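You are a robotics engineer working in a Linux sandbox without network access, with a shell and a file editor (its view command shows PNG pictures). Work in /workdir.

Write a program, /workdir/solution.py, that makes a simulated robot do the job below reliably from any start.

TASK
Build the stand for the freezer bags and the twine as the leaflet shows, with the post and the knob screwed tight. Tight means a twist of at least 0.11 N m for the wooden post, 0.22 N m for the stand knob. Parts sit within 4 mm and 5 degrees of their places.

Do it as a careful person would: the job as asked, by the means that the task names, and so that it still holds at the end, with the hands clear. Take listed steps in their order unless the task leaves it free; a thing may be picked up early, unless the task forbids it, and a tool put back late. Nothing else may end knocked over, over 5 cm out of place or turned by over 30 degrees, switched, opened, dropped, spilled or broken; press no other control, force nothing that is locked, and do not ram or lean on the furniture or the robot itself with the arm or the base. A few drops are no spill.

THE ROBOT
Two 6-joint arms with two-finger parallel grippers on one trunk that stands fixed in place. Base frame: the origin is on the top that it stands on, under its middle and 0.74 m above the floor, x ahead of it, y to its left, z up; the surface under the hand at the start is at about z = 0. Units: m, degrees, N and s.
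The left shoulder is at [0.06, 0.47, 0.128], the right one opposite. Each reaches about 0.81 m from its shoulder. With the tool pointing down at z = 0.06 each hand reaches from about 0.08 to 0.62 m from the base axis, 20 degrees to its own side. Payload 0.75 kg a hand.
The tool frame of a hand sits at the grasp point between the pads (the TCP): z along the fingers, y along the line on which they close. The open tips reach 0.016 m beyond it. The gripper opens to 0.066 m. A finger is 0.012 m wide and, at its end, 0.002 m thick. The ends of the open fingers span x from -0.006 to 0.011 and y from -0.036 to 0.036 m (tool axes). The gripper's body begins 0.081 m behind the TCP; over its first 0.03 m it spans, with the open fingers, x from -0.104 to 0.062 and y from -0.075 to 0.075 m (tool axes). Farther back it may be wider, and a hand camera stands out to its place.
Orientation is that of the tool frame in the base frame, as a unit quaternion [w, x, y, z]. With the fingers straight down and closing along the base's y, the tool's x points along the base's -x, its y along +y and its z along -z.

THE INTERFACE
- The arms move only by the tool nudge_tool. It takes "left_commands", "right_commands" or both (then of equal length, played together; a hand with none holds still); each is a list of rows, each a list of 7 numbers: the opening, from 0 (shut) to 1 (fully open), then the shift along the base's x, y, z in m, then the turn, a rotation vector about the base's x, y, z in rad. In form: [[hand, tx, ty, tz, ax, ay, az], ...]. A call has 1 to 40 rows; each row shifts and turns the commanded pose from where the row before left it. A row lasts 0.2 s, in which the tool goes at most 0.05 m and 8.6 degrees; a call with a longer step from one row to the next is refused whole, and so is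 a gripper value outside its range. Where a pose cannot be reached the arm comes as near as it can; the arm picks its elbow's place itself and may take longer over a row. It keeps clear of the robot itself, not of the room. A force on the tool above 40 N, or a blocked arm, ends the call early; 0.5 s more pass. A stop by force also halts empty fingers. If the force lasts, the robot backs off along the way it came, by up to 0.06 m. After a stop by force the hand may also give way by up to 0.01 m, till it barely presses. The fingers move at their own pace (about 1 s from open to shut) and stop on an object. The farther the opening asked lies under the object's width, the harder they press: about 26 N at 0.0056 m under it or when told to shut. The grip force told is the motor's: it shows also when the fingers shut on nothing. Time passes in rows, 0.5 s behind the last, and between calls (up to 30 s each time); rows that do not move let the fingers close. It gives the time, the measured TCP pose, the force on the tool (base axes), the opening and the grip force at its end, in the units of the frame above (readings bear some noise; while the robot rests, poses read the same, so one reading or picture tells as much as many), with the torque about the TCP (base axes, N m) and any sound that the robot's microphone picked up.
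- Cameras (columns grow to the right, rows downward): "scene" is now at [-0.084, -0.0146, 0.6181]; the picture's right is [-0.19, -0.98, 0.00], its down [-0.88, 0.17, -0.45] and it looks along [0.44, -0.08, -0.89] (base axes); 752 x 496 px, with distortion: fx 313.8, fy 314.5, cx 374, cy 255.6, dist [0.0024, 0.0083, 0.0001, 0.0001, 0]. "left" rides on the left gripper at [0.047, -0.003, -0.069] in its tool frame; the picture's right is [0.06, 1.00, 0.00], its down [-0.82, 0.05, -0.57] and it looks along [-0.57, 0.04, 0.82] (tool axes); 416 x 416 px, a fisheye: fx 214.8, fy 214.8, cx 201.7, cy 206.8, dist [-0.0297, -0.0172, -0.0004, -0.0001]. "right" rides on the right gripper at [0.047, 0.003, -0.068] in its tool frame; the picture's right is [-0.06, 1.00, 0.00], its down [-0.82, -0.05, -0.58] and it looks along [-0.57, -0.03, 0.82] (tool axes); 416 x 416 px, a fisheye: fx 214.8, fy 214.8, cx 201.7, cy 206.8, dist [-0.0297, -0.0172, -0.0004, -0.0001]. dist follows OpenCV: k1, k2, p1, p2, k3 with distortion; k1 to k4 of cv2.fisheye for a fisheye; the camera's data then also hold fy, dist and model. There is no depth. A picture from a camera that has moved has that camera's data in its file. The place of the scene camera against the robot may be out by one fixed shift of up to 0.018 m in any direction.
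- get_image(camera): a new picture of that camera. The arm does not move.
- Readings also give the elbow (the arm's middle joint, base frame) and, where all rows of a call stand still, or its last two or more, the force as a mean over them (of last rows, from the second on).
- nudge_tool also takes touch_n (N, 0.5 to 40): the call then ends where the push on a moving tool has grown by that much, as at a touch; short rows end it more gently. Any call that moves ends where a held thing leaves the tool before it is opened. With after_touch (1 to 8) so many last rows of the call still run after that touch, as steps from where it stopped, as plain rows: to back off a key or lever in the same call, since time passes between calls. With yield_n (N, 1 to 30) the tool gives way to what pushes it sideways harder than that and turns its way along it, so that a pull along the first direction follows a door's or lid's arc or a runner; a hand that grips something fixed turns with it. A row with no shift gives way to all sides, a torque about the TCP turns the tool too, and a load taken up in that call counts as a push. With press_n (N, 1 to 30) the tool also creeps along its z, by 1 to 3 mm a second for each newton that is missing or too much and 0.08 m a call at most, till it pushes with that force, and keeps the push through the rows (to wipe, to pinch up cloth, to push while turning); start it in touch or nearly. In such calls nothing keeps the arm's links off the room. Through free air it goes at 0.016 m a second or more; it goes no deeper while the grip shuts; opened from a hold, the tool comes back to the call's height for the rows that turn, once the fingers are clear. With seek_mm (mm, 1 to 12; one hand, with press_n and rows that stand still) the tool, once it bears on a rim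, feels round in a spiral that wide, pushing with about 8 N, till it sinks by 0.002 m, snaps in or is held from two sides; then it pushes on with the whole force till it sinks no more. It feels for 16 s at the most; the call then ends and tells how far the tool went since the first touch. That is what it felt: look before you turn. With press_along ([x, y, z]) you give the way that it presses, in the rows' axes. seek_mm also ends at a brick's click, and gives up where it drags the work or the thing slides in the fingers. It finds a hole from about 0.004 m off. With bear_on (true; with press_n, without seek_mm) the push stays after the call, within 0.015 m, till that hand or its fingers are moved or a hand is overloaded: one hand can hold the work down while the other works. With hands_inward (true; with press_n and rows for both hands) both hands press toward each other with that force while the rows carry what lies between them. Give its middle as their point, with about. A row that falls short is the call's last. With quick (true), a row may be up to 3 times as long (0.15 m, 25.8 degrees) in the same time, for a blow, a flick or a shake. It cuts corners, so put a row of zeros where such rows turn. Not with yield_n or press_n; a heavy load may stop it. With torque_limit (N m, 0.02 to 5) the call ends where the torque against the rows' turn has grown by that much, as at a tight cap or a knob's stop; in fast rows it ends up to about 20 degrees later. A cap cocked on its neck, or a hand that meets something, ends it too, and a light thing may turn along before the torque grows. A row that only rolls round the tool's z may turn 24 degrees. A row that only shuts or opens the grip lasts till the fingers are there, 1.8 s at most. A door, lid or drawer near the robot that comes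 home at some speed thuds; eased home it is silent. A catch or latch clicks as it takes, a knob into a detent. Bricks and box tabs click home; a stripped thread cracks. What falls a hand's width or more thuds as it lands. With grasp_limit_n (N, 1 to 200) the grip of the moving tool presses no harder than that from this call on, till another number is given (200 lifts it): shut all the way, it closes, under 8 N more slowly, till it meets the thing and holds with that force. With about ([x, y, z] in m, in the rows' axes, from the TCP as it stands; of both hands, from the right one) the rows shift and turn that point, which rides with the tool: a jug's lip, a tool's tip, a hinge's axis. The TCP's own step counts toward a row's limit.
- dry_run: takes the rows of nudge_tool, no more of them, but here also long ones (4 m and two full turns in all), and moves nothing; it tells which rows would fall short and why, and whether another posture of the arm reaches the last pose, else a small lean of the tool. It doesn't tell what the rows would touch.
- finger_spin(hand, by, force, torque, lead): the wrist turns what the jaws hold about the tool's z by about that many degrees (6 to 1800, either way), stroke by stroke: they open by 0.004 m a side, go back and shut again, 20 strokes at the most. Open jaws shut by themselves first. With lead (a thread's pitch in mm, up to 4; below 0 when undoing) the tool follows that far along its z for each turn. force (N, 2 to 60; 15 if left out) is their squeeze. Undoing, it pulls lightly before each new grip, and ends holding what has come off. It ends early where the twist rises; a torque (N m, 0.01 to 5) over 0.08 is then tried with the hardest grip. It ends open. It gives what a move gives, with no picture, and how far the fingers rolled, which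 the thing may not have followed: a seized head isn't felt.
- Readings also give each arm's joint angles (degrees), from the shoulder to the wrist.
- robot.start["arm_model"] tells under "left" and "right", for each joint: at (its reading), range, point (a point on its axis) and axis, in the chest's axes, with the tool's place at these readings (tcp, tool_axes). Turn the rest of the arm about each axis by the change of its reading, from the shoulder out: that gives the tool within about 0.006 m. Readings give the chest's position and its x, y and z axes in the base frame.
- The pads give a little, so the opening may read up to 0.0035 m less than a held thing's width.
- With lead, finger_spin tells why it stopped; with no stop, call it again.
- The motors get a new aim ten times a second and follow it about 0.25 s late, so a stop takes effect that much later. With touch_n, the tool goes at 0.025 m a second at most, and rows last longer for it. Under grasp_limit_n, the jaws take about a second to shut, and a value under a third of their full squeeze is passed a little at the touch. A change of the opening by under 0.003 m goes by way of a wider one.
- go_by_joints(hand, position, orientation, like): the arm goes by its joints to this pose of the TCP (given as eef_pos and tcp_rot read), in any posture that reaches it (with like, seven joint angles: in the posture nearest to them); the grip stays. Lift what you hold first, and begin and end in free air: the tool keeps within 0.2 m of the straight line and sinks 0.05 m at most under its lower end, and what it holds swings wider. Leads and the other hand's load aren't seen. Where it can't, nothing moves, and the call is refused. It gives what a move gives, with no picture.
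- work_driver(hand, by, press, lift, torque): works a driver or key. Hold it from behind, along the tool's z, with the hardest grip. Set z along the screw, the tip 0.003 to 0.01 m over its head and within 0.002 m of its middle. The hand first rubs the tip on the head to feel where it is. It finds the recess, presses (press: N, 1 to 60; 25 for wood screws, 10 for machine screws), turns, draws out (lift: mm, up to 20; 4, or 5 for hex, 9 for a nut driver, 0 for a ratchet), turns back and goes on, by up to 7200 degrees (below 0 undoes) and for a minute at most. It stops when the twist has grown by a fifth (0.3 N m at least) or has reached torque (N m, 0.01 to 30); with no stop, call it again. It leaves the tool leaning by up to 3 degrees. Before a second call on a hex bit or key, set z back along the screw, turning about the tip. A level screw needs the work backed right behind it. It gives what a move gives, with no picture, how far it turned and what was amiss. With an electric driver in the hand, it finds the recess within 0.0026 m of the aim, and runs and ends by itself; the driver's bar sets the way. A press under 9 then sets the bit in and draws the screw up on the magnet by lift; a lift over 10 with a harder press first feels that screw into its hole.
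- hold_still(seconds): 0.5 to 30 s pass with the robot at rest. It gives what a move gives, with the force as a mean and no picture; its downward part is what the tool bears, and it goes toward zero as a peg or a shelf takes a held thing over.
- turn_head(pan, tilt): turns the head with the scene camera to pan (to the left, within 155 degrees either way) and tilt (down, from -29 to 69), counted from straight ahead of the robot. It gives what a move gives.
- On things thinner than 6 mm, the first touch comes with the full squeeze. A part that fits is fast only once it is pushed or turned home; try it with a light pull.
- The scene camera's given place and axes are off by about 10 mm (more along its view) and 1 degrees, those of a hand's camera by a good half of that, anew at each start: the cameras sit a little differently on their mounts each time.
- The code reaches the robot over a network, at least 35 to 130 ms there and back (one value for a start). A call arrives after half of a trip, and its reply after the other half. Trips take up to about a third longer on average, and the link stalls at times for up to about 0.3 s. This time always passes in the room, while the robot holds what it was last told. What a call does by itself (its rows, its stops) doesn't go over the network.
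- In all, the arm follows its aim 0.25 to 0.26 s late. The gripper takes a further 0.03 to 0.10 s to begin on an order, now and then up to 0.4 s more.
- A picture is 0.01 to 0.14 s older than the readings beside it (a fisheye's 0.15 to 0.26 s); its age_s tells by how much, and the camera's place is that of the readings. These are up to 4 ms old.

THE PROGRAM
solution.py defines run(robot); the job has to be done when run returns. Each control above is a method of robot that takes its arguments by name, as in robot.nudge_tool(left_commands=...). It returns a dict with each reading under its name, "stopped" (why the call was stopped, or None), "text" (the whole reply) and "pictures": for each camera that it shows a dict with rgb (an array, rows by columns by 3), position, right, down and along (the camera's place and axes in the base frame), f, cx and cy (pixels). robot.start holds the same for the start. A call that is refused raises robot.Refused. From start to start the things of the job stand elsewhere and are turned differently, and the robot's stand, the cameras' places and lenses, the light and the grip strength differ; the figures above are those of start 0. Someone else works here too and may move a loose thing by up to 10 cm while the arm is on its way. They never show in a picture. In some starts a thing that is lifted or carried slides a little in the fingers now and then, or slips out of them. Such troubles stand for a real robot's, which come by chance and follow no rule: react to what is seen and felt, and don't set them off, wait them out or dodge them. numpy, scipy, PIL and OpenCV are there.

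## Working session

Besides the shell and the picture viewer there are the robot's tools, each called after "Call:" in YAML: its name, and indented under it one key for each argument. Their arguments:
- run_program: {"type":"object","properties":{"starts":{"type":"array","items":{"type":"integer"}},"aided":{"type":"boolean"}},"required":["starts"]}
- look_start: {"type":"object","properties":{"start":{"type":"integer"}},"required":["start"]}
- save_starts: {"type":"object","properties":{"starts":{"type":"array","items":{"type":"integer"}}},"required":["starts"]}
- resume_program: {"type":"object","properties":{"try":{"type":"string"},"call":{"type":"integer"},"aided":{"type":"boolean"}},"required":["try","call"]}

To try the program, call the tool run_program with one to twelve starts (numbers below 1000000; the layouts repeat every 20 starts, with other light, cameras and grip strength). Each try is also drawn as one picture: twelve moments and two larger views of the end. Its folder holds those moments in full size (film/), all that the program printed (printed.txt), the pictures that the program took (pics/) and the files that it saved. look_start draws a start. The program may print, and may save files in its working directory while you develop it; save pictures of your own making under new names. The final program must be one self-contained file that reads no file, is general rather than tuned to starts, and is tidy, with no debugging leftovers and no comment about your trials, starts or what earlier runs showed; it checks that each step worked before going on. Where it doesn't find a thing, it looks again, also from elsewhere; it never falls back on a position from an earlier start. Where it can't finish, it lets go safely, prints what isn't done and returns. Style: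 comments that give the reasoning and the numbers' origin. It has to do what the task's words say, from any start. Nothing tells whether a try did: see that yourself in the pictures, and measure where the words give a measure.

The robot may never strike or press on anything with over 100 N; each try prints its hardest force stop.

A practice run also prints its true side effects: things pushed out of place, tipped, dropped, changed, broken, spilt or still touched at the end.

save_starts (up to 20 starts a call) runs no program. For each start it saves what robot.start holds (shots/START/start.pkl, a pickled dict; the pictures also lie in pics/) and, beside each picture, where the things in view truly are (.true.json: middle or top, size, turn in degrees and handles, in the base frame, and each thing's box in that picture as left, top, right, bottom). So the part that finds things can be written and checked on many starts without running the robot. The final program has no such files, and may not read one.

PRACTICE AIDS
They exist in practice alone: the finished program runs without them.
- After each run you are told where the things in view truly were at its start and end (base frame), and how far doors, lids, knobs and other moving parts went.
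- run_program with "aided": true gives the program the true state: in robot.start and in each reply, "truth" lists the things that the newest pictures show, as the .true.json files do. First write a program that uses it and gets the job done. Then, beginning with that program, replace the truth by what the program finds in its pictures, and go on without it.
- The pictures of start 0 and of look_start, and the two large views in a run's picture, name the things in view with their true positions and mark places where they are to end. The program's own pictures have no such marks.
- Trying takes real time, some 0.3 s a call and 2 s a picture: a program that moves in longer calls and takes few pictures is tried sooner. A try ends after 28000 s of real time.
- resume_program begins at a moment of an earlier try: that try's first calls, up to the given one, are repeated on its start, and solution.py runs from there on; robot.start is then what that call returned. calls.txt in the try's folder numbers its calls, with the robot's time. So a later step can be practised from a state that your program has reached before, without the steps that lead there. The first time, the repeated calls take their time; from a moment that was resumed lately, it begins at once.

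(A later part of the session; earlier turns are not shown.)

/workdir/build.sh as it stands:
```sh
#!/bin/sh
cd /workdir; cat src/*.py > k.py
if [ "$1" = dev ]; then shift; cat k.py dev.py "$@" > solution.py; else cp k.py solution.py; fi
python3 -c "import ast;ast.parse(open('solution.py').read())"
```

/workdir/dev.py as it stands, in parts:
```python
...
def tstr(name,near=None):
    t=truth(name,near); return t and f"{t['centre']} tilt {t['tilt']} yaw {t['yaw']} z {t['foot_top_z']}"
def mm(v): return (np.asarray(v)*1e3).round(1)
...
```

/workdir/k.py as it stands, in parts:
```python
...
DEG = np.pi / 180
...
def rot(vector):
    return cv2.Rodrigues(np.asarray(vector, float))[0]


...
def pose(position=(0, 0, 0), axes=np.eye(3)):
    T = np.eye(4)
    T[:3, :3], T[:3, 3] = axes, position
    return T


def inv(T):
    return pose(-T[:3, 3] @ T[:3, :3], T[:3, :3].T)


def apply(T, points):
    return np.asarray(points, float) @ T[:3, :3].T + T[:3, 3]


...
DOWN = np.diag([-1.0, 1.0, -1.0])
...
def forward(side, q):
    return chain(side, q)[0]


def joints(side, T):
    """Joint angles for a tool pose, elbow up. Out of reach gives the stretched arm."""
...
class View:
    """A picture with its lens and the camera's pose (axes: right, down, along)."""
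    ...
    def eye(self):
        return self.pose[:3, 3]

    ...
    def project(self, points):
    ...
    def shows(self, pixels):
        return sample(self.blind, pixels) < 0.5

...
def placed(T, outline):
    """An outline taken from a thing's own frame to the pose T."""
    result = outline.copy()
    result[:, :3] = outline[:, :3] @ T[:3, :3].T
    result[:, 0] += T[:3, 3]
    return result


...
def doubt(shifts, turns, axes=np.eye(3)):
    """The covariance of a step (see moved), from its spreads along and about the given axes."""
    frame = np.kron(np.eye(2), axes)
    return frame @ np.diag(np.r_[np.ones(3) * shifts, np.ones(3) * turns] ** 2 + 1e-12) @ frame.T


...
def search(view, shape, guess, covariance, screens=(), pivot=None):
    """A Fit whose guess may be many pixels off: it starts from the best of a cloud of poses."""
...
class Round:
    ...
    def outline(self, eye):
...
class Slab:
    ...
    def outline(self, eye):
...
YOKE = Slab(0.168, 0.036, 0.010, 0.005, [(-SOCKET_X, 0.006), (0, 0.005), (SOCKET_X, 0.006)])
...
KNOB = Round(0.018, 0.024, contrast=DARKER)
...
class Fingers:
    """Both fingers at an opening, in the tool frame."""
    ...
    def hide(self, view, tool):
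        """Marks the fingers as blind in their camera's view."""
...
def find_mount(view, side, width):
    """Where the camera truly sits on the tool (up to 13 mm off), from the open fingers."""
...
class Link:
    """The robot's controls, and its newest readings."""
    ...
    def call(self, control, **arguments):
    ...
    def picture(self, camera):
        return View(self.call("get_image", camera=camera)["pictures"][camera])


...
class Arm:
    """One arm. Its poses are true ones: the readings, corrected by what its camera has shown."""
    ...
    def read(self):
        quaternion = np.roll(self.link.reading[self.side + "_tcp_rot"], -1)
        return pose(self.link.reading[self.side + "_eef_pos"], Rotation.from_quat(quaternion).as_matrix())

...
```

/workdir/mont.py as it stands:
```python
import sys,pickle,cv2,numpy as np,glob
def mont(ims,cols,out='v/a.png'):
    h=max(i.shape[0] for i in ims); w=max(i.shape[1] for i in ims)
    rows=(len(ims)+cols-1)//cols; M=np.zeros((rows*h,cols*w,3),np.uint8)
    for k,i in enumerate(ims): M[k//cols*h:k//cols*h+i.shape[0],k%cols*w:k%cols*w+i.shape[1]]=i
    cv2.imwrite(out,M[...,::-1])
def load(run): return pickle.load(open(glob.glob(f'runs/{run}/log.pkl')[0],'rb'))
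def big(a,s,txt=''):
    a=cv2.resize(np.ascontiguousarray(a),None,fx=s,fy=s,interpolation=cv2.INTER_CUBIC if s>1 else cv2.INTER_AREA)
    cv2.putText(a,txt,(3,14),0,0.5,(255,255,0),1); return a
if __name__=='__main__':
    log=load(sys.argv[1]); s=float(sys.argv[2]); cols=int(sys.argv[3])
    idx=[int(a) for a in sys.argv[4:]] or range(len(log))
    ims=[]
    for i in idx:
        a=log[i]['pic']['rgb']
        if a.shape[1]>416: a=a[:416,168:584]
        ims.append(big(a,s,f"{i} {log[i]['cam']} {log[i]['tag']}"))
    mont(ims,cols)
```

```bash
cd /workdir && tail -n +34 runs/012_start0/out.txt | cut -c1-170
```

```text
n 96
tq -0.203 94.9 97.93 -134.0 [0.026, 0.189] -177.0 -134.0
rod seen 0.7748621528142083 [342.  272.    3.9] [0.06 0.2 ] [0.341, 0.272, 0.093] tilt 0 yaw -80.0 z [0.004, 0.181]
True [ 0.1  0.3 -1. ]
w 0.009 [0.341, 0.272, 0.093] tilt 0 yaw -80.0 z [0.004, 0.181]
  held 0.77 36 foot [ -1.1   0.2 148.7] axis [ 0.17 -0.18] world mid [340.4 271.5 133.4] tilt [ 1.21 -1.  ]
[0.341, 0.271, 0.134] tilt 1 yaw -78.0 z [0.046, 0.223]
  held 0.94 43 foot [ -3.8  -0.1 147.9] axis [1.07 0.06] world mid [274.2  -9.3 156.2] tilt [-0.62 -0.71]
  push 7 [ 0.8 -0.3  5.2] [ 3.7 -7.4  4.4] [0.271, -0.008, 0.095] tilt 1 yaw -115.0 z [0.006, 0.183]
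released [0.272, -0.009, 0.095] tilt 0 yaw -115.0 z [0.006, 0.183] 140
rod seen 0.818171602306944 [352.1 219.4   3.4] [-0.14  0.12] [0.351, 0.219, 0.093] tilt 0 yaw -80.0 z [0.004, 0.181]
True [-0.   0.4 -0.9]
w 0.009 [0.35, 0.218, 0.093] tilt 1 yaw -80.0 z [0.004, 0.181]
  held 0.77 37 foot [  2.4  -0.5 149.5] axis [-0.9   0.36] world mid [350.5 219.  134.5] tilt [ 1.9  -1.12]
[0.351, 0.218, 0.135] tilt 1 yaw -79.0 z [0.046, 0.223]
  held 0.96 45 foot [ -1.2   0.4 149.9] axis [ 0.3  -0.07] world mid [147.  -15.4 155.1] tilt [-1.84 -0.39]
  push 9 [ 0.6 -2.7  4.5] [ 0.8 -6.4  5.8] [0.143, -0.013, 0.095] tilt 1 yaw -111.0 z [0.006, 0.183]
released [0.144, -0.015, 0.095] tilt 0 yaw -111.0 z [0.006, 0.183] 183
roll seen 0.8314606741573034 [ 209.6 -165.4    0.8] [-0.15 -0.09] [0.209, -0.163, 0.065] tilt 0 yaw -21.0 z [0.0, 0.13]
True [-0.6 -0.2 -0.1]
w 0.0462 [0.206, -0.161, 0.065] tilt 0 yaw -23.0 z [0.0, 0.13]
  held 0.61 32 foot [51.1 -1.5 78.7] axis [-31.57  -0.15] world mid [ 210.9 -163.2  254.4] tilt [0.4  0.14]
[0.21, -0.164, 0.255] tilt 1 yaw -23.0 z [0.189, 0.32]
  held 0.66 34 foot [51.4 -1.5 78.5] axis [-31.66  -0.07] world mid [144.2 -20.  285. ] tilt [0.27 0.73]
[0.145, -0.016, 0.237] tilt 1 yaw -8.0 z [0.172, 0.303]
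[0.14, -0.016, 0.116] tilt 1 yaw -8.0 z [0.05, 0.181]
  push 10 [ 0.6  3.6 24.7] [ 0.2 -1.2 11.1] [0.141, -0.013, 0.091] tilt 0 yaw -8.0 z [0.026, 0.156]
[0.141, -0.013, 0.091] tilt 0 yaw -8.0 z [0.026, 0.156]
released [0.141, -0.013, 0.091] tilt 0 yaw -8.0 z [0.026, 0.156] 232
spool seen 0.6820109548697797 [ 383.7 -130.1    0.8] [ 0.02 -0.11] [0.383, -0.13, 0.05] tilt 0 yaw -17.0 z [0.0, 0.1]
True [-0.5 -0.7  0.1]
w 0.0502 [0.382, -0.129, 0.05] tilt 0 yaw -16.0 z [0.0, 0.1]
  held 0.53 34 foot [39.  -0.9 68.1] axis [-29.74   0.19] world mid [ 385.7 -128.2  234.1] tilt [-0.78 -0.82]
[0.385, -0.13, 0.233] tilt 1 yaw -17.0 z [0.183, 0.284]
  held 0.68 45 foot [37.6  2.5 69.7] axis [-30.15  -0.98] world mid [267.5  -8.9 269.2] tilt [1.78 0.2 ]
[0.273, -0.013, 0.223] tilt 2 yaw 2.0 z [0.172, 0.274]
[0.27, -0.014, 0.103] tilt 0 yaw 2.0 z [0.053, 0.153]
  push 4 [ 1.2  0.5 44.4] [-1.1 -5.9 13.6] [0.272, -0.012, 0.096] tilt 1 yaw 2.0 z [0.045, 0.146]
[0.273, -0.012, 0.076] tilt 0 yaw 3.0 z [0.026, 0.126]
released [0.273, -0.012, 0.076] tilt 0 yaw 3.0 z [0.026, 0.126] 274
yoke 0.9747011999954638 [ 276.5 -361.1   18.4] {'name': 'wooden yoke', 'centre': [0.273, -0.363, 0.021], 'size': [0.168, 0.036, 0.01], 'yaw': -96.0, 'tilt': 0, 'foot_top_
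0.0353
  held 0.82 80 foot [ 0.1 -0.1  7. ] axis [0.62 0.38] world mid [ 273.6 -364.6  228.3] tilt [0.76 0.1 ]
[0.271, -0.367, 0.226] tilt 1 yaw -97.0 z [0.219, 0.232]
  held 0.84 81 foot [-0.  -0.1  7.1] axis [0.58 0.22] world mid [205.6 -17.  234.5] tilt [1.19 1.87]
  lower [ -1.    1.3 208.9] [0.45 1.29] [ 0.02 -1.68  2.16 -0.51 -3.22  0.  ]
  lower [ -0.8   1.1 204.7] [0.25 0.48] [-0.02 -1.82  2.06 -0.58 -3.1  -0.08]
  lower [ -0.5   0.6 201.2] [0.03 0.24] [-0.08 -1.88  1.93 -0.49 -3.01 -0.05]
  lower [ -0.4   0.1 199.3] [0.03 0.24] [-0.12 -2.01  2.3  -0.45 -3.42 -0.09]
  lower [ -0.6  -0.1 193.7] [-0.07  0.01] [-0.19 -1.8   1.7  -0.39 -2.95 -0.24]
  lower [ -0.5   0.1 191.4] [-0.07  0.01] [-0.26 -1.82  1.88 -0.33 -3.12 -0.41]
  lower [  1.    1.  189.6] [-0.08 -0.35] [-0.14 -1.82  1.97 -0.37 -2.87  0.01]
[0.209, -0.012, 0.195] tilt 1 yaw 3.0 z [0.189, 0.2]
  push 9 [  1.   -0.3 166.2] [2.2 6.6 4.3] [0.209, -0.012, 0.171] tilt 1 yaw 3.0 z [0.165, 0.177]
[0.209, -0.012, 0.171] tilt 0 yaw 3.0 z [0.166, 0.176] 311
knob seen 0.6857142857142857 [439.9 -29.4  -2.4] [0.03 0.02] [0.438, -0.03, 0.012] tilt 0 yaw 102.0 z [0.0, 0.024]
True [ 0.1  0.4 -1.5]
w 0.0341 [0.436, -0.029, 0.012] tilt 0 yaw 102.0 z [0.0, 0.024]
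  held 0.84 16 foot [ 0.  -0.4 19.2] axis [-0.27  0.94] world mid [437.5 -29.9  49.4] tilt [1.32 0.2 ]
[0.436, -0.03, 0.05] tilt 1 yaw 102.0 z [0.038, 0.062]
  held 0.95 18 foot [ 0.1 -0.5 19.2] axis [-0.01  1.65] world mid [203.1 -20.6 239. ] tilt [1.16 1.44]
  lower [ -1.4  -2.  208.2] [0.64 0.97] [-0.24 -0.01  0.54 -0.01 -2.99 -0.27]
  lower [  0.2   0.  198.3] [0.34 0.85] [-0.2  -0.57  0.58  0.03 -3.05 -0.21]
  lower [  0.1   0.9 195.4] [0.15 0.4 ] [-0.23 -0.88  0.81  0.04 -3.12 -0.23]
  lower [ -0.4   0.5 194. ] [0.06 0.  ] [-0.26 -0.82  0.86 -0.01 -3.12 -0.24]
  lower [ -0.5   0.1 189.7] [0.17 0.04] [-0.24 -0.83  0.81 -0.14 -3.15 -0.15]
  lower [ -0.    0.4 188.1] [-0.17 -0.34] [-0.29 -0.51  0.12 -0.02 -2.39 -0.12]
[0.21, -0.011, 0.204] tilt 1 yaw 65.0 z [0.191, 0.216]
  push 5 [ -1.7  -0.4 180.2] [2.3 6.5 8.8] [0.208, -0.011, 0.196] tilt 0 yaw 65.0 z [0.184, 0.208]
0 1 tq -0.043 [2.4 8.  3. ] [ -0.1   1.9 198.3] [0.208, -0.013, 0.195] tilt 0 yaw -81.0 z [0.183, 0.207] -177.0 [0.208, -0.012, 0.02] 536.6
0 3 tq -0.092 [ 0.  -4.4 -5.1] [ -0.1  -2.4 197.6] [0.208, -0.013, 0.195] tilt 0 yaw 131.0 z [0.183, 0.207] -177.0 [0.208, -0.012, 0.02] 541.0
free tq -0.019 [ -0.7  -2.6 199.7]
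1 1 tq -0.007 [3.8 9.4 4.5] [  0.    1.4 199.2] [0.208, -0.014, 0.194] tilt 1 yaw -19.0 z [0.182, 0.207] -177.0 [0.208, -0.012, 0.02] 553.0
1 3 tq -0.035 [-0.4 -3.2  0.8] [ -0.2  -2.5 197.6] [0.208, -0.012, 0.194] tilt 0 yaw -169.0 z [0.182, 0.206] -177.0 [0.208, -0.012, 0.02] 557.8
free tq 0.052 [-19.7   2.8 201.5]
2 1 tq -0.032 [3.1 9.4 3.2] [ -0.5   0.4 195.1] [0.202, -0.043, 0.193] tilt 0 yaw 171.0 z [0.181, 0.205] -159.0 [0.202, -0.043, 0.02] 570.8
2 3 tq -0.029 [ 3.4 -2.7 -2.3] [  8.6  -4.  200.9] [0.202, -0.043, 0.193] tilt 0 yaw -160.0 z [0.181, 0.206] -159.0 [0.202, -0.043, 0.02] 576.3
free tq 0.172 [-30.4   5.4 203.4]
3 1 tq -0.043 [3.5 5.7 2.5] [  5.1  -1.2 197.9] [0.203, -0.042, 0.193] tilt 0 yaw -4.0 z [0.181, 0.205] -160.0 [0.203, -0.042, 0.02] 589.0
3 3 tq -0.036 [ 3.2 -4.5 -1.6] [ 11.   -4.1 200.8] [0.202, -0.042, 0.193] tilt 0 yaw 30.0 z [0.181, 0.205] -160.0 [0.203, -0.042, 0.02] 594.9
free tq 0.213 [-31.4   5.5 203.1]
4 1 tq -0.089 [ 7.3 13.3  6.6] [  9.2  -1.5 197.7] [0.203, -0.041, 0.192] tilt 0 yaw -149.0 z [0.18, 0.204] -160.0 [0.203, -0.041, 0.02] 607.4
4 3 tq -0.05 [ 4.4 -1.5 -0.4] [ 14.   -5.6 200.3] [0.202, -0.041, 0.192] tilt 0 yaw -100.0 z [0.18, 0.205] -160.0 [0.203, -0.041, 0.02] 613.7
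free tq 0.169 [-30.4   5.3 202.9]
5 1 tq -0.016 [6.4 7.5 7.2] [ 12.5  -3.5 200.4] [0.203, -0.041, 0.192] tilt 0 yaw 119.0 z [0.18, 0.204] -162.0 [0.204, -0.041, 0.02] 625.5
5 3 tq -0.017 [ 2.9 -1.6 -1.5] [ 10.8  -3.  201. ] [0.203, -0.042, 0.192] tilt 0 yaw 178.0 z [0.18, 0.204] -162.0 [0.204, -0.041, 0.02] 631.6
free tq 0.26 [-32.4   5.1 203.3]
n 394
tq -0.01 -142.36 -142.94 -47.0 [0.179, 0.203] -163.0 -120.0
tq 0.001 -138.43 -138.94 -47.0 [0.179, 0.203] -163.0 -120.0
tq 0.011 -134.63 -134.94 -47.0 [0.179, 0.203] -163.0 -120.0
tq 0.027 -130.52 -130.94 -47.0 [0.179, 0.203] -163.0 -120.0
tq -0.032 -126.72 -126.94 -47.0 [0.179, 0.203] -163.0 -120.0
tq 0.004 -122.77 -122.94 -47.0 [0.179, 0.203] -163.0 -120.0
tq -0.033 -118.82 -118.94 -47.0 [0.179, 0.203] -163.0 -120.0
tq -0.04 -114.71 -114.94 -47.0 [0.179, 0.203] -163.0 -120.0
tq 0.003 -110.64 -110.94 -47.0 [0.179, 0.203] -163.0 -120.0
tq -0.038 -106.48 -106.94 -47.0 [0.179, 0.203] -163.0 -120.0
tq -0.026 -102.87 -102.94 -47.0 [0.179, 0.203] -163.0 -120.0
tq -0.031 -99.03 -98.94 -47.0 [0.179, 0.203] -163.0 -120.0
tq -0.039 -94.76 -94.94 -47.0 [0.179, 0.203] -163.0 -120.0
tq -0.068 -90.93 -90.94 -47.0 [0.179, 0.203] -163.0 -120.0
tq 0.003 -86.98 -86.94 -47.0 [0.179, 0.203] -163.0 -120.0
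tq -0.084 -82.92 -82.94 -47.0 [0.179, 0.203] -163.0 -120.0
```

```bash
cd /workdir && python3 -c "
from mont import *
L=load('012_start0'); print([(i,l['cam'],l['tag']) for i,l in enumerate(L)][24:])"; python3 mont.py 012_start0 0.8 4 29 30 38 39 41 43 44 45 47 52 53 54; ls runs/012_start0/film; grep -n "" runs/012_start0/calls.txt | sed -n '362,370p' | cut -c1-250
```

```text
[(24, 'left', 'c181'), (25, 'right', 'c190'), (26, 'right', 'c193'), (27, 'right', 'c196'), (28, 'right', 'c199'), (29, 'right', 'c202'), (30, 'right', 'c214'), (31, 'right', 'c228'), (32, 'right', 'c232'), (33, 'right', 'c238'), (34, 'right', 'c241'), (35, 'right', 'c244'), (36, 'right', 'c247'), (37, 'right', 'c250'), (38, 'right', 'c262'), (39, 'right', 'c270'), (40, 'right', 'c274'), (41, 'right', 'c278'), (42, 'right', 'c283'), (43, 'right', 'c286'), (44, 'right', 'c295'), (45, 'right', 'c307'), (46, 'right', 'c311'), (47, 'right', 'c320'), (48, 'right', 'c325'), (49, 'right', 'c328'), (50, 'right', 'c331'), (51, 'right', 'c336'), (52, 'right', 'c344'), (53, 'right', 'c352'), (54, 'right', 'c414'), (55, 'scene', 'c418')]
00_0s.png
01_33s.png
02_78s.png
03_101s.png
04_127s.png
05_162s.png
06_230s.png
07_285s.png
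08_354s.png
09_442s.png
10_614s.png
11_667s.png
362:362 555.2 s nudge_tool
363:363 557.8 s nudge_tool
364:364 559.1 s nudge_tool
365:365 562.8 s nudge_tool
366:366 564.5 s nudge_tool
367:367 567.0 s nudge_tool
368:368 570.8 s nudge_tool
369:369 573.4 s nudge_tool
370:370 576.3 s nudge_tool
```

View /workdir/v/a.png

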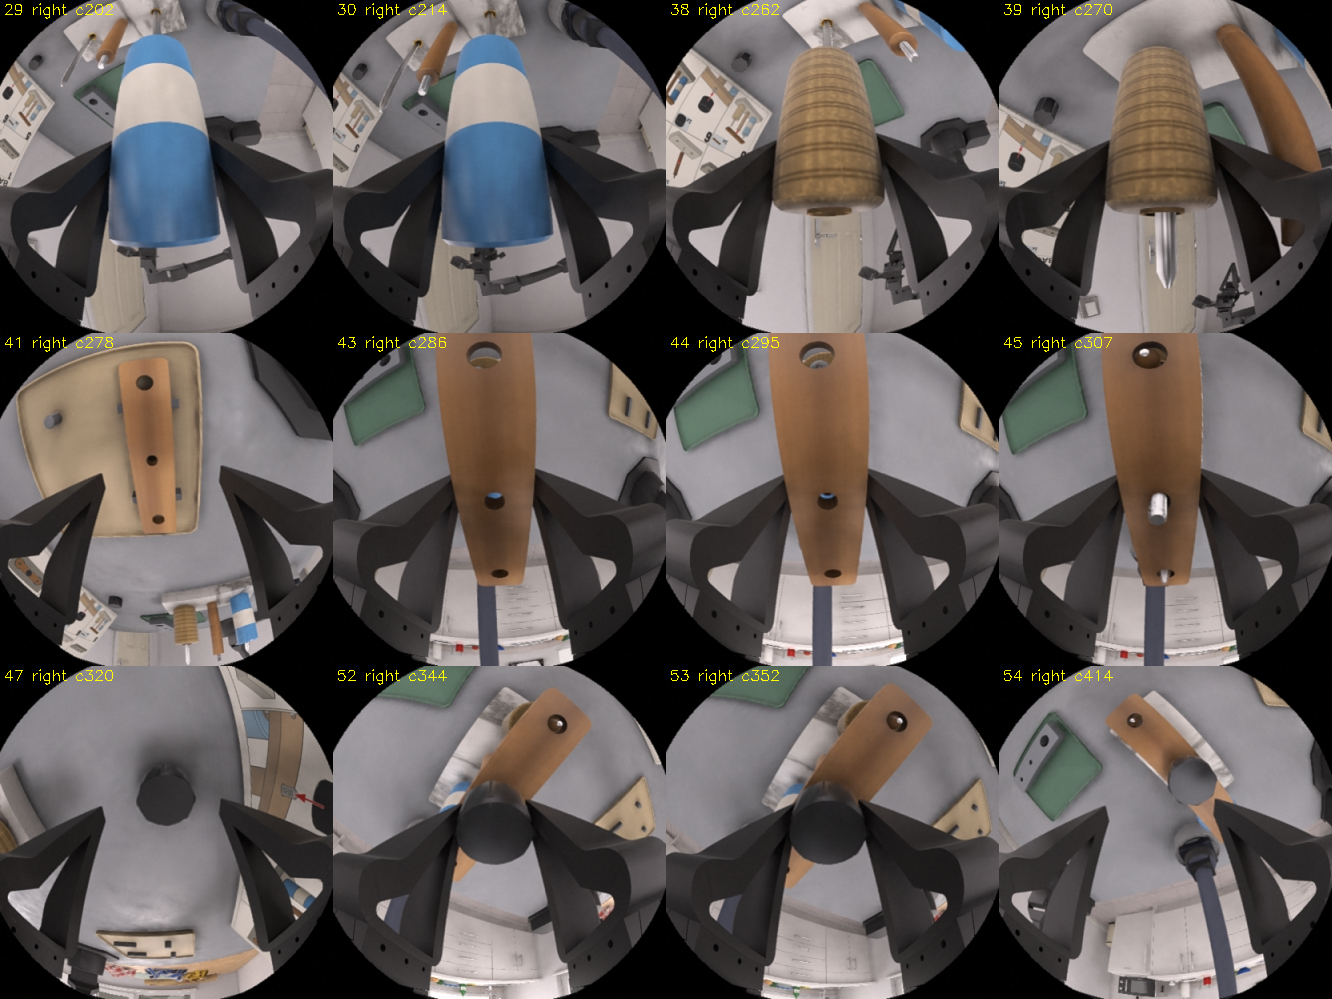

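View /workdir/runs/012_start0/film.png

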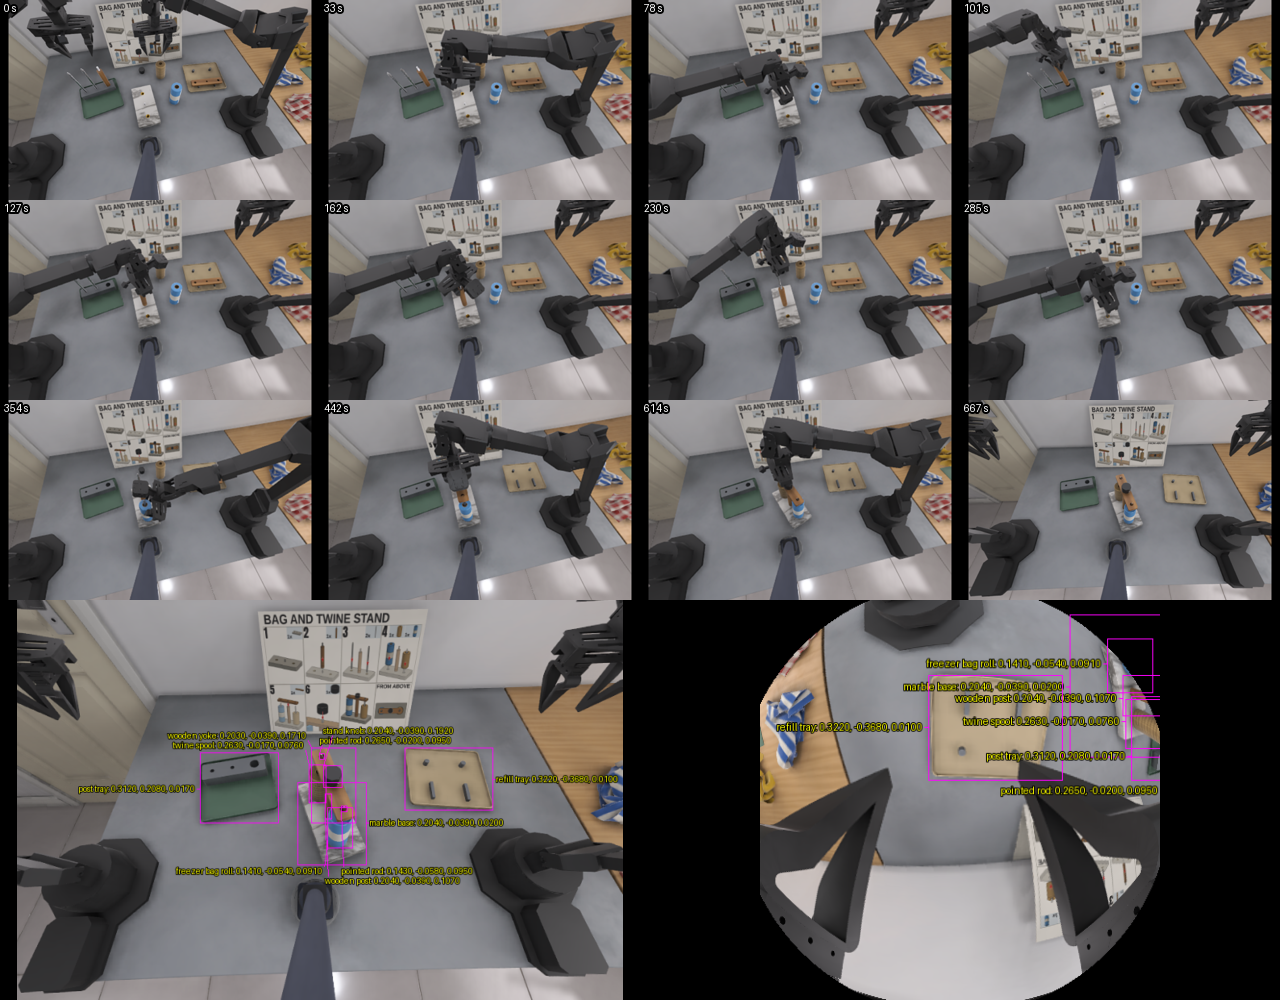

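```bash
cd /workdir && cp e.py e_full.py && cat > e.py <<'E'
def experiment(robot):
    link=Link(robot); R=Arm(link,'right'); R.opening=.05/.066
    link.picture('right'); print(R.width,R.read[:3,3],link.reading['t'])
    for k in range(15):
        r=link.call('nudge_tool',right_commands=[[R.opening,0,0,0,0,0,20*DEG]]); print(r['t'],mm(R.read[:3,3]),R.force,r['right_joint angles'],tstr('marble'))
    link.picture('right')
E
./build.sh dev e0.py e.py
```

```text
(no output)
```

Call:
resume_program:
  try: "012_start0"
  call: 364
  aided: true

```text
start 0: the program ran to its end; ended at 571 s after 17 calls; force stops 0; side effects: none; picture: runs/013_start0/film.png
truly, at the start (base frame, m): marble base middle [0.208, -0.012, 0.02], turned -177.0 degrees; pointed rod middle [0.341, 0.272, 0.093], turned -80.0 degrees; pointed rod middle [0.351, 0.219, 0.093], turned -80.0 degrees; freezer bag roll middle [0.209, -0.163, 0.065], turned -21.0 degrees; twine spool middle [0.383, -0.13, 0.05], turned -17.0 degrees; wooden yoke middle [0.273, -0.363, 0.021], turned -96.0 degrees; wooden post middle [0.362, 0.16, 0.085], turned 100.0 degrees; stand knob middle [0.438, -0.03, 0.012], turned 102.0 degrees; post tray middle [0.312, 0.208, 0.017], turned -80.0 degrees; bag stand leaflet middle [0.591, -0.084, 0.133], turned -91.0 degrees; refill tray middle [0.322, -0.368, 0.01], turned -96.0 degrees
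truly, at the end (base frame, m): marble base middle [0.208, -0.012, 0.02], turned -177.0 degrees; pointed rod middle [0.272, -0.008, 0.095], turned -115.0 degrees; pointed rod middle [0.144, -0.015, 0.095], turned -111.0 degrees; freezer bag roll middle [0.141, -0.013, 0.091], turned -8.0 degrees; twine spool middle [0.273, -0.012, 0.076], turned 3.0 degrees; wooden yoke middle [0.209, -0.012, 0.171], turned 4.0 degrees; wooden post middle [0.208, -0.012, 0.107], turned -134.0 degrees; stand knob middle [0.208, -0.012, 0.194], turned -169.0 degrees; post tray middle [0.312, 0.208, 0.017], turned -80.0 degrees; bag stand leaflet middle [0.591, -0.084, 0.133], turned -91.0 degrees; refill tray middle [0.322, -0.368, 0.01], turned -96.0 degrees
```

```bash
cd /workdir && cat runs/013*/out.txt | cut -c1-200
```

```text
0.0499 [ 0.2111 -0.0153  0.1933] 559.1
560.1 [211.1 -12.1 187.7] [2.3 8.7 2.1] [74.0, 24.8, 0.0, 63.1, -5.4, 91.5, 134.0] [0.208, -0.012, 0.02] tilt 0 yaw -177.0 z [0.0, 0.04]
560.9 [208.6 -11.4 187.3] [ 1.7 10.   2.8] [73.7, 23.5, 0.0, 65.2, -4.0, 89.1, 113.6] [0.208, -0.012, 0.02] tilt 0 yaw -177.0 z [0.0, 0.04]
561.6 [208.6 -11.8 186.8] [ 2.5 10.1  3.4] [73.1, 22.6, 0.0, 66.7, -2.5, 87.5, 93.2] [0.208, -0.012, 0.02] tilt 0 yaw -177.0 z [0.0, 0.04]
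562.4 [210.6 -12.3 186. ] [1.8 7.6 0.3] [71.8, 22.4, 0.0, 67.1, -0.1, 87.0, 72.1] [0.208, -0.012, 0.02] tilt 0 yaw -177.0 z [0.0, 0.04]
563.1 [210.4 -12.7 186.1] [ 0.8  4.  -1.8] [71.1, 22.4, 0.0, 67.1, 1.6, 87.1, 51.4] [0.208, -0.012, 0.02] tilt 0 yaw -177.0 z [0.0, 0.04]
563.9 [209.8 -15.2 189.6] [-2.  -5.1 -2.3] [70.3, 22.4, 0.0, 66.5, 3.6, 88.4, 30.7] [0.208, -0.012, 0.02] tilt 0 yaw -177.0 z [0.0, 0.04]
564.7 [208.2 -15.6 194.6] [-3.1 -8.2 -3.1] [69.9, 22.9, 0.0, 64.8, 4.8, 90.5, 10.1] [0.208, -0.012, 0.02] tilt 0 yaw -177.0 z [0.0, 0.04]
565.5 [208.7 -15.3 194.8] [-3.6 -7.2 -3.3] [69.7, 24.6, 0.0, 62.0, 5.3, 93.5, -9.7] [0.208, -0.012, 0.02] tilt 0 yaw -177.0 z [0.0, 0.04]
566.2 [209.2 -14.5 193.7] [-2.9 -7.2 -3.4] [69.6, 26.6, 0.0, 59.1, 5.5, 96.6, -29.7] [0.208, -0.012, 0.02] tilt 0 yaw -177.0 z [0.0, 0.04]
567.0 [210.7 -15.  194.4] [-3.4 -7.8 -3.5] [69.6, 28.2, 0.0, 56.3, 5.0, 99.5, -49.1] [0.208, -0.012, 0.02] tilt 0 yaw -177.0 z [0.0, 0.04]
567.8 [211.  -15.1 194.1] [-3.1 -9.8 -4.2] [70.1, 29.6, 0.0, 54.1, 3.8, 101.7, -68.8] [0.208, -0.012, 0.02] tilt 0 yaw -177.0 z [0.0, 0.04]
568.5 [210.2 -15.1 193.6] [-2.7 -9.  -4.5] [70.8, 30.3, 0.0, 52.9, 2.2, 103.1, -88.2] [0.208, -0.012, 0.02] tilt 0 yaw -177.0 z [0.0, 0.04]
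569.3 [210.3 -14.8 194.1] [-1.8 -6.5 -2.7] [71.6, 30.8, 0.0, 52.0, 0.3, 103.8, -107.9] [0.208, -0.012, 0.02] tilt 0 yaw -177.0 z [0.0, 0.04]
570.0 [210.5 -14.7 194.1] [-0.3 -2.7 -0.5] [72.4, 30.8, 0.0, 52.0, -1.8, 103.7, -127.5] [0.208, -0.012, 0.02] tilt 0 yaw -177.0 z [0.0, 0.04]
570.9 [211.2 -12.4 188.9] [3.  8.4 3.1] [73.2, 30.8, 0.0, 53.1, -3.6, 102.2, -147.1] [0.208, -0.012, 0.02] tilt 0 yaw -177.0 z [0.0, 0.04]
```

```bash
cd /workdir && cat > e.py <<'E'
def experiment(robot):
    link=Link(robot); R=Arm(link,'right'); R.opening=.05/.066
    link.picture('right'); print(R.width,R.read[:3,3],link.reading['t'],link.reading['right_joint angles'])
    z=R.read[:3,2]
    r=link.call('nudge_tool',right_commands=[[R.opening,0,0,0,*(-z*20*DEG).tolist()]]*15); print(r['t'],mm(R.read[:3,3]),R.force,r['right_joint angles'],tstr('marble'))
    link.picture('right')
E
./build.sh dev e0.py e.py
```

```text
(no output)
```

Call:
resume_program:
  try: "012_start0"
  call: 364
  aided: true

```text
start 0: the program ran to its end; ended at 563 s after 3 calls; force stops 0; side effects: bs yoke is still touched; picture: runs/014_start0/film.png
truly, at the start (base frame, m): marble base middle [0.208, -0.012, 0.02], turned -177.0 degrees; pointed rod middle [0.341, 0.272, 0.093], turned -80.0 degrees; pointed rod middle [0.351, 0.219, 0.093], turned -80.0 degrees; freezer bag roll middle [0.209, -0.163, 0.065], turned -21.0 degrees; twine spool middle [0.383, -0.13, 0.05], turned -17.0 degrees; wooden yoke middle [0.273, -0.363, 0.021], turned -96.0 degrees; wooden post middle [0.362, 0.16, 0.085], turned 100.0 degrees; stand knob middle [0.438, -0.03, 0.012], turned 102.0 degrees; post tray middle [0.312, 0.208, 0.017], turned -80.0 degrees; bag stand leaflet middle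 [0.591, -0.084, 0.133], turned -91.0 degrees; refill tray middle [0.322, -0.368, 0.01], turned -96.0 degrees
truly, at the end (base frame, m): marble base middle [0.208, -0.012, 0.02], turned -177.0 degrees; pointed rod middle [0.272, -0.009, 0.095], turned -115.0 degrees; pointed rod middle [0.143, -0.016, 0.095], turned -111.0 degrees; freezer bag roll middle [0.141, -0.013, 0.091], turned -8.0 degrees; twine spool middle [0.273, -0.011, 0.076], turned 3.0 degrees; wooden yoke middle [0.208, -0.013, 0.171], turned 5.0 degrees; wooden post middle [0.208, -0.012, 0.107], turned -134.0 degrees; stand knob middle [0.208, -0.012, 0.194], turned -169.0 degrees; post tray middle [0.312, 0.208, 0.017], turned -80.0 degrees; bag stand leaflet middle [0.591, -0.084, 0.133], turned -91.0 degrees; refill tray middle [0.322, -0.368, 0.01], turned -96.0 degrees
```

```bash
cd /workdir && cat runs/014*/out.txt | cut -c1-200; cat > e.py <<'E'
def experiment(robot):
    link=Link(robot); R=Arm(link,'right'); R.opening=.05/.066
    link.picture('right'); link.picture('scene'); print(robot.start['text'],tstr('marble'))
E
./build.sh dev e0.py e.py
```

```text
0.0499 [ 0.2111 -0.0153  0.1933] 559.1 [74.0, 25.2, 0.0, 61.3, -5.8, 94.1, 153.7]
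562.8 [211.6 -12.2 186. ] [ 2.6 10.1  1.5] [74.6, 27.0, 0.0, 60.0, -7.2, 95.0, -145.4] [0.208, -0.012, 0.02] tilt 0 yaw -177.0 z [0.0, 0.04]
```

Call:
resume_program:
  try: "012_start0"
  call: 365
  aided: true

```text
start 0: the program ran to its end; ended at 563 s after 2 calls; force stops 0; side effects: bs knob is still touched; picture: runs/015_start0/film.png
truly, at the start (base frame, m): marble base middle [0.208, -0.012, 0.02], turned -177.0 degrees; pointed rod middle [0.341, 0.272, 0.093], turned -80.0 degrees; pointed rod middle [0.351, 0.219, 0.093], turned -80.0 degrees; freezer bag roll middle [0.209, -0.163, 0.065], turned -21.0 degrees; twine spool middle [0.383, -0.13, 0.05], turned -17.0 degrees; wooden yoke middle [0.273, -0.363, 0.021], turned -96.0 degrees; wooden post middle [0.362, 0.16, 0.085], turned 100.0 degrees; stand knob middle [0.438, -0.03, 0.012], turned 102.0 degrees; post tray middle [0.312, 0.208, 0.017], turned -80.0 degrees; bag stand leaflet middle [0.591, -0.084, 0.133], turned -91.0 degrees; refill tray middle [0.322, -0.368, 0.01], turned -96.0 degrees
truly, at the end (base frame, m): marble base middle [0.203, -0.045, 0.024], turned -159.0 degrees; pointed rod middle [0.265, -0.028, 0.098], turned -95.0 degrees; pointed rod middle [0.146, -0.076, 0.098], turned -91.0 degrees; freezer bag roll middle [0.143, -0.077, 0.094], turned 14.0 degrees; twine spool middle [0.263, -0.026, 0.08], turned 24.0 degrees; wooden yoke middle [0.208, -0.058, 0.174], turned 23.0 degrees; wooden post middle [0.206, -0.052, 0.111], turned -116.0 degrees; stand knob middle [0.209, -0.059, 0.196], turned 151.0 degrees; post tray middle [0.312, 0.208, 0.017], turned -80.0 degrees; bag stand leaflet middle [0.591, -0.084, 0.133], turned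 -91.0 degrees; refill tray middle [0.322, -0.368, 0.01], turned -96.0 degrees
```

```bash
cd /workdir && cat runs/015*/out.txt | grep -v ^left | cut -c1-200; python3 mont.py 015_start0 1 2
```

```text
t: 562.8
right_eef_pos: [0.192, -0.0087, 0.1963]
right_tcp_rot: [0.026, 0.935, 0.353, 0.028]
right_force: [-4.5, -0.3, 1.8]
right_wrist_torque: [-0.22, -0.01, -0.07]
right_grip_width: 0.049
right_gripper_force: 0.0
right_joint angles: [75.9, 25.3, 0.0, 60.6, -4.4, 94.6, -145.8]
right_elbow: [0.1041, -0.294, 0.374]
right joints allow a turn about the tool's z of: [320.0, -20.0]
chest position: [-0.0001, -0.0001, 0.1281]
chest axes: [[1.0, 0.0, 0.0], [0.0, 1.0, 0.0], [0.0, 0.0, 1.0]]
head pan, tilt: [-10.8, 63.4] [0.203, -0.045, 0.024] tilt 5 yaw -159.0 z [-0.001, 0.048]
```

View /workdir/v/a.png

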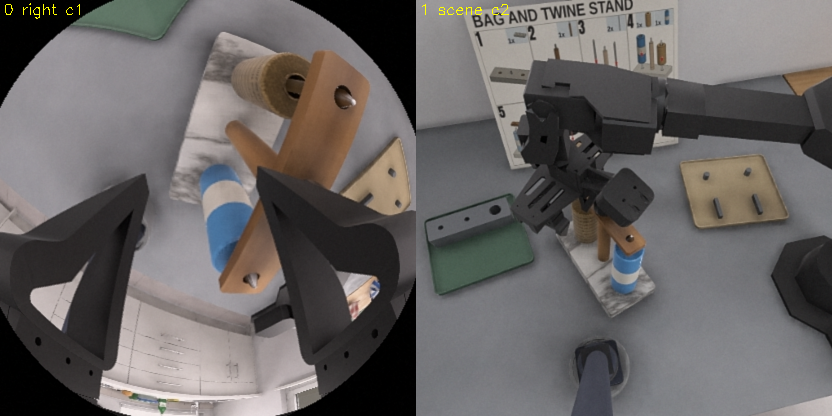

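```bash
cd /workdir && cat > e.py <<'E'
def experiment(robot):
    link=Link(robot); R=Arm(link,'right'); R.opening=.05/.066
    z=R.read[:3,2]
    r=link.call('nudge_tool',right_commands=[[R.opening,0,0,.02,0,0,0]]+[[R.opening,0,0,0,*(-z*20*DEG).tolist()]]*14); link.picture('right'); print(r['t'],mm(R.read[:3,3]),R.force,r['right_joint angles'],tstr('marble'))
E
./build.sh dev e0.py e.py
```

```text
(no output)
```

Call:
resume_program:
  try: "012_start0"
  call: 364
  aided: true

```text
start 0: the program ran to its end; ended at 563 s after 2 calls; force stops 0; side effects: none; picture: runs/016_start0/film.png
truly, at the start (base frame, m): marble base middle [0.208, -0.012, 0.02], turned -177.0 degrees; pointed rod middle [0.341, 0.272, 0.093], turned -80.0 degrees; pointed rod middle [0.351, 0.219, 0.093], turned -80.0 degrees; freezer bag roll middle [0.209, -0.163, 0.065], turned -21.0 degrees; twine spool middle [0.383, -0.13, 0.05], turned -17.0 degrees; wooden yoke middle [0.273, -0.363, 0.021], turned -96.0 degrees; wooden post middle [0.362, 0.16, 0.085], turned 100.0 degrees; stand knob middle [0.438, -0.03, 0.012], turned 102.0 degrees; post tray middle [0.312, 0.208, 0.017], turned -80.0 degrees; bag stand leaflet middle [0.591, -0.084, 0.133], turned -91.0 degrees; refill tray middle [0.322, -0.368, 0.01], turned -96.0 degrees
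truly, at the end (base frame, m): marble base middle [0.208, -0.012, 0.02], turned -177.0 degrees; pointed rod middle [0.272, -0.008, 0.095], turned -115.0 degrees; pointed rod middle [0.144, -0.015, 0.095], turned -111.0 degrees; freezer bag roll middle [0.141, -0.013, 0.091], turned -8.0 degrees; twine spool middle [0.273, -0.012, 0.076], turned 3.0 degrees; wooden yoke middle [0.209, -0.011, 0.171], turned 3.0 degrees; wooden post middle [0.208, -0.012, 0.107], turned -134.0 degrees; stand knob middle [0.208, -0.012, 0.194], turned -169.0 degrees; post tray middle [0.312, 0.208, 0.017], turned -80.0 degrees; bag stand leaflet middle [0.591, -0.084, 0.133], turned -91.0 degrees; refill tray middle [0.322, -0.368, 0.01], turned -96.0 degrees
```

```bash
cd /workdir && ls -la runs/012_start0 runs/015_start0 runs/015_start0/film | head -50; python3 -c "
from mont import *
import glob
fs=sorted(glob.glob('runs/015_start0/film/*'))[-2:]
mont([cv2.imread(f)[...,::-1] for f in fs],2)"
```

```text
runs/012_start0:
total 30504
drwxr-xr-x  4 agent agent     4096 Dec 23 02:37 .
drwxr-xr-x 23 agent agent     4096 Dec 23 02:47 ..
-rw-r--r--  1 agent agent     9402 Jan  1  1970 calls.txt
drwxr-xr-x  2 agent agent     4096 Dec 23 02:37 film
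-rw-r--r--  1 agent agent  1301840 Jan  1  1970 film.png
-rw-r--r--  1 agent agent 29850851 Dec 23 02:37 log.pkl
-rw-r--r--  1 agent agent    11439 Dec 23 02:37 out.txt
drwxr-xr-x  2 agent agent     4096 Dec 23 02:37 pics
-rw-r--r--  1 agent agent        0 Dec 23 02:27 printed.txt
-rw-r--r--  1 agent agent    39554 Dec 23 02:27 solution.py

runs/015_start0:
total 2484
drwxr-xr-x  4 agent agent    4096 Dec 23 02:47 .
drwxr-xr-x 23 agent agent    4096 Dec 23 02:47 ..
-rw-r--r--  1 agent agent    8230 Jan  1  1970 calls.txt
drwxr-xr-x  2 agent agent    4096 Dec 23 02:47 film
-rw-r--r--  1 agent agent  823746 Jan  1  1970 film.png
-rw-r--r--  1 agent agent 1645278 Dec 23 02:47 log.pkl
-rw-r--r--  1 agent agent     873 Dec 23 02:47 out.txt
drwxr-xr-x  2 agent agent    4096 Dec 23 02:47 pics
-rw-r--r--  1 agent agent       0 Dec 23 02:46 printed.txt
-rw-r--r--  1 agent agent   36177 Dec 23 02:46 solution.py

runs/015_start0/film:
total 2792
drwxr-xr-x 2 agent agent   4096 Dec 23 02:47 .
drwxr-xr-x 4 agent agent   4096 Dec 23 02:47 ..
-rw-r--r-- 1 agent agent 233576 Jan  1  1970 00_558s.png
-rw-r--r-- 1 agent agent 233576 Jan  1  1970 01_558s.png
-rw-r--r-- 1 agent agent 233576 Jan  1  1970 02_558s.png
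-rw-r--r-- 1 agent agent 235680 Jan  1  1970 03_563s.png
-rw-r--r-- 1 agent agent 235680 Jan  1  1970 04_563s.png
-rw-r--r-- 1 agent agent 235680 Jan  1  1970 05_563s.png
-rw-r--r-- 1 agent agent 235680 Jan  1  1970 06_563s.png
-rw-r--r-- 1 agent agent 235680 Jan  1  1970 07_563s.png
-rw-r--r-- 1 agent agent 235680 Jan  1  1970 08_563s.png
-rw-r--r-- 1 agent agent 235770 Jan  1  1970 09_563s.png
-rw-r--r-- 1 agent agent 235770 Jan  1  1970 10_563s.png
-rw-r--r-- 1 agent agent 235770 Jan  1  1970 11_563s.png
```

```bash
cd /workdir && cat > e.py <<'E'
def experiment(robot):
    link=Link(robot); R=Arm(link,'right'); R.opening=.05/.066
    z=forward('right',joints('right',R.read)+np.array([-.25,-.7,.6,0,-2.9,0])*DEG)[:3,2]
    r=link.call('nudge_tool',right_commands=[[R.opening,0,0,0,*(-z*20*DEG).tolist()]]*15); link.picture('right'); print(r['t'],mm(R.read[:3,3]),R.force,r['right_joint angles'],tstr('marble'),file=sys.__stdout__)
    print(r['t'],mm(R.read[:3,3]),R.force,r['right_joint angles'],tstr('marble'))
E
./build.sh dev e0.py e.py
```

```text
(no output)
```

Call:
resume_program:
  try: "012_start0"
  call: 364
  aided: true

```text
start 0: the program ran to its end; ended at 563 s after 2 calls; force stops 0; side effects: bs knob is still touched; picture: runs/017_start0/film.png
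truly, at the start (base frame, m): marble base middle [0.208, -0.012, 0.02], turned -177.0 degrees; pointed rod middle [0.341, 0.272, 0.093], turned -80.0 degrees; pointed rod middle [0.351, 0.219, 0.093], turned -80.0 degrees; freezer bag roll middle [0.209, -0.163, 0.065], turned -21.0 degrees; twine spool middle [0.383, -0.13, 0.05], turned -17.0 degrees; wooden yoke middle [0.273, -0.363, 0.021], turned -96.0 degrees; wooden post middle [0.362, 0.16, 0.085], turned 100.0 degrees; stand knob middle [0.438, -0.03, 0.012], turned 102.0 degrees; post tray middle [0.312, 0.208, 0.017], turned -80.0 degrees; bag stand leaflet middle [0.591, -0.084, 0.133], turned -91.0 degrees; refill tray middle [0.322, -0.368, 0.01], turned -96.0 degrees
truly, at the end (base frame, m): marble base middle [0.21, -0.054, 0.021], turned -153.0 degrees; pointed rod middle [0.267, -0.026, 0.095], turned -92.0 degrees; pointed rod middle [0.153, -0.085, 0.095], turned -87.0 degrees; freezer bag roll middle [0.15, -0.087, 0.092], turned 16.0 degrees; twine spool middle [0.265, -0.026, 0.077], turned 28.0 degrees; wooden yoke middle [0.211, -0.056, 0.172], turned 27.0 degrees; wooden post middle [0.21, -0.055, 0.108], turned -111.0 degrees; stand knob middle [0.211, -0.056, 0.194], turned 159.0 degrees; post tray middle [0.312, 0.208, 0.017], turned -80.0 degrees; bag stand leaflet middle [0.591, -0.084, 0.133], turned -91.0 degrees; refill tray middle [0.322, -0.368, 0.01], turned -96.0 degrees
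562.6 [190.6  -8.6 196.9] [-6.1 -4.3 -0.3] [75.8, 23.9, 0.0, 62.6, -3.7, 92.3, -145.6] [0.21, -0.054, 0.021] tilt 1 yaw -153.0 z [0.0, 0.042]
```

```bash
cd /workdir && cat runs/017*/out.txt
```

```text
562.6 [190.6  -8.6 196.9] [-6.1 -4.3 -0.3] [75.8, 23.9, 0.0, 62.6, -3.7, 92.3, -145.6] [0.21, -0.054, 0.021] tilt 1 yaw -153.0 z [0.0, 0.042]
```

```bash
cd /workdir && cat > dv.py <<'E'
from k import *
from mont import *
np.set_printoptions(precision=4,suppress=True,linewidth=170)
def mm(v): return (np.asarray(v)*1e3).round(1)
def dg(v): return (np.asarray(v)/DEG).round(2)
def start(i): return pickle.load(open(f'shots/{i}/start.pkl','rb'))
def draw(view,items,s=2,txt='',rgb=None):
    a=big(np.clip(view.rgb if rgb is None else rgb,0,255).astype(np.uint8),s,txt)
    for k,(shape,T) in enumerate(items):
        o=placed(T,shape.outline(apply(inv(T),view.eye))); p=view.project(o[:,0])
        for u in p[view.shows(p)]: cv2.circle(a,tuple((((u+.5)*s-.5)*16).astype(int).tolist()),16,[(255,0,0),(0,255,0),(255,0,255),(0,255,255),(255,255,0)][k%5],-1,cv2.LINE_AA,4)
    return a
E
cat > t7.py <<'E'
from dv import *
M,s=find_mount(View(start(0)['pictures']['right']),'right',.066); print(s,mm(M[:3,3]))
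l=load('013_start0')[0]; v=View(l['pic']); v.pose=M; Fingers(.05).hide(v,np.eye(4))
best=None
for a in range(0,180,10):
    g=pose([0,0,.03],DOWN@rot(Z*a*DEG)); f=search(v,YOKE,g,doubt(.005,[.02,.02,.1]))
    if best is None or f.count>best.count: best=f
print(best.support,mm(best.pose[:3,3]),dg(best.pose[:2,2]))
k=search(v,KNOB,pose([0,0,.017],DOWN),doubt(.004,.01)); print(k.support,mm(k.pose[:3,3]))
mont([draw(v,[(YOKE,best.pose),(KNOB,k.pose)])],1)
E
python3 t7.py
```

```text
0.9463524735633863 [ 45.7   3.1 -67.5]
0.7220751105354523 [ 4.2  0.6 31.9] [-0.48  2.23]
0.6007307831593911 [ 1.   0.6 20.7]
```

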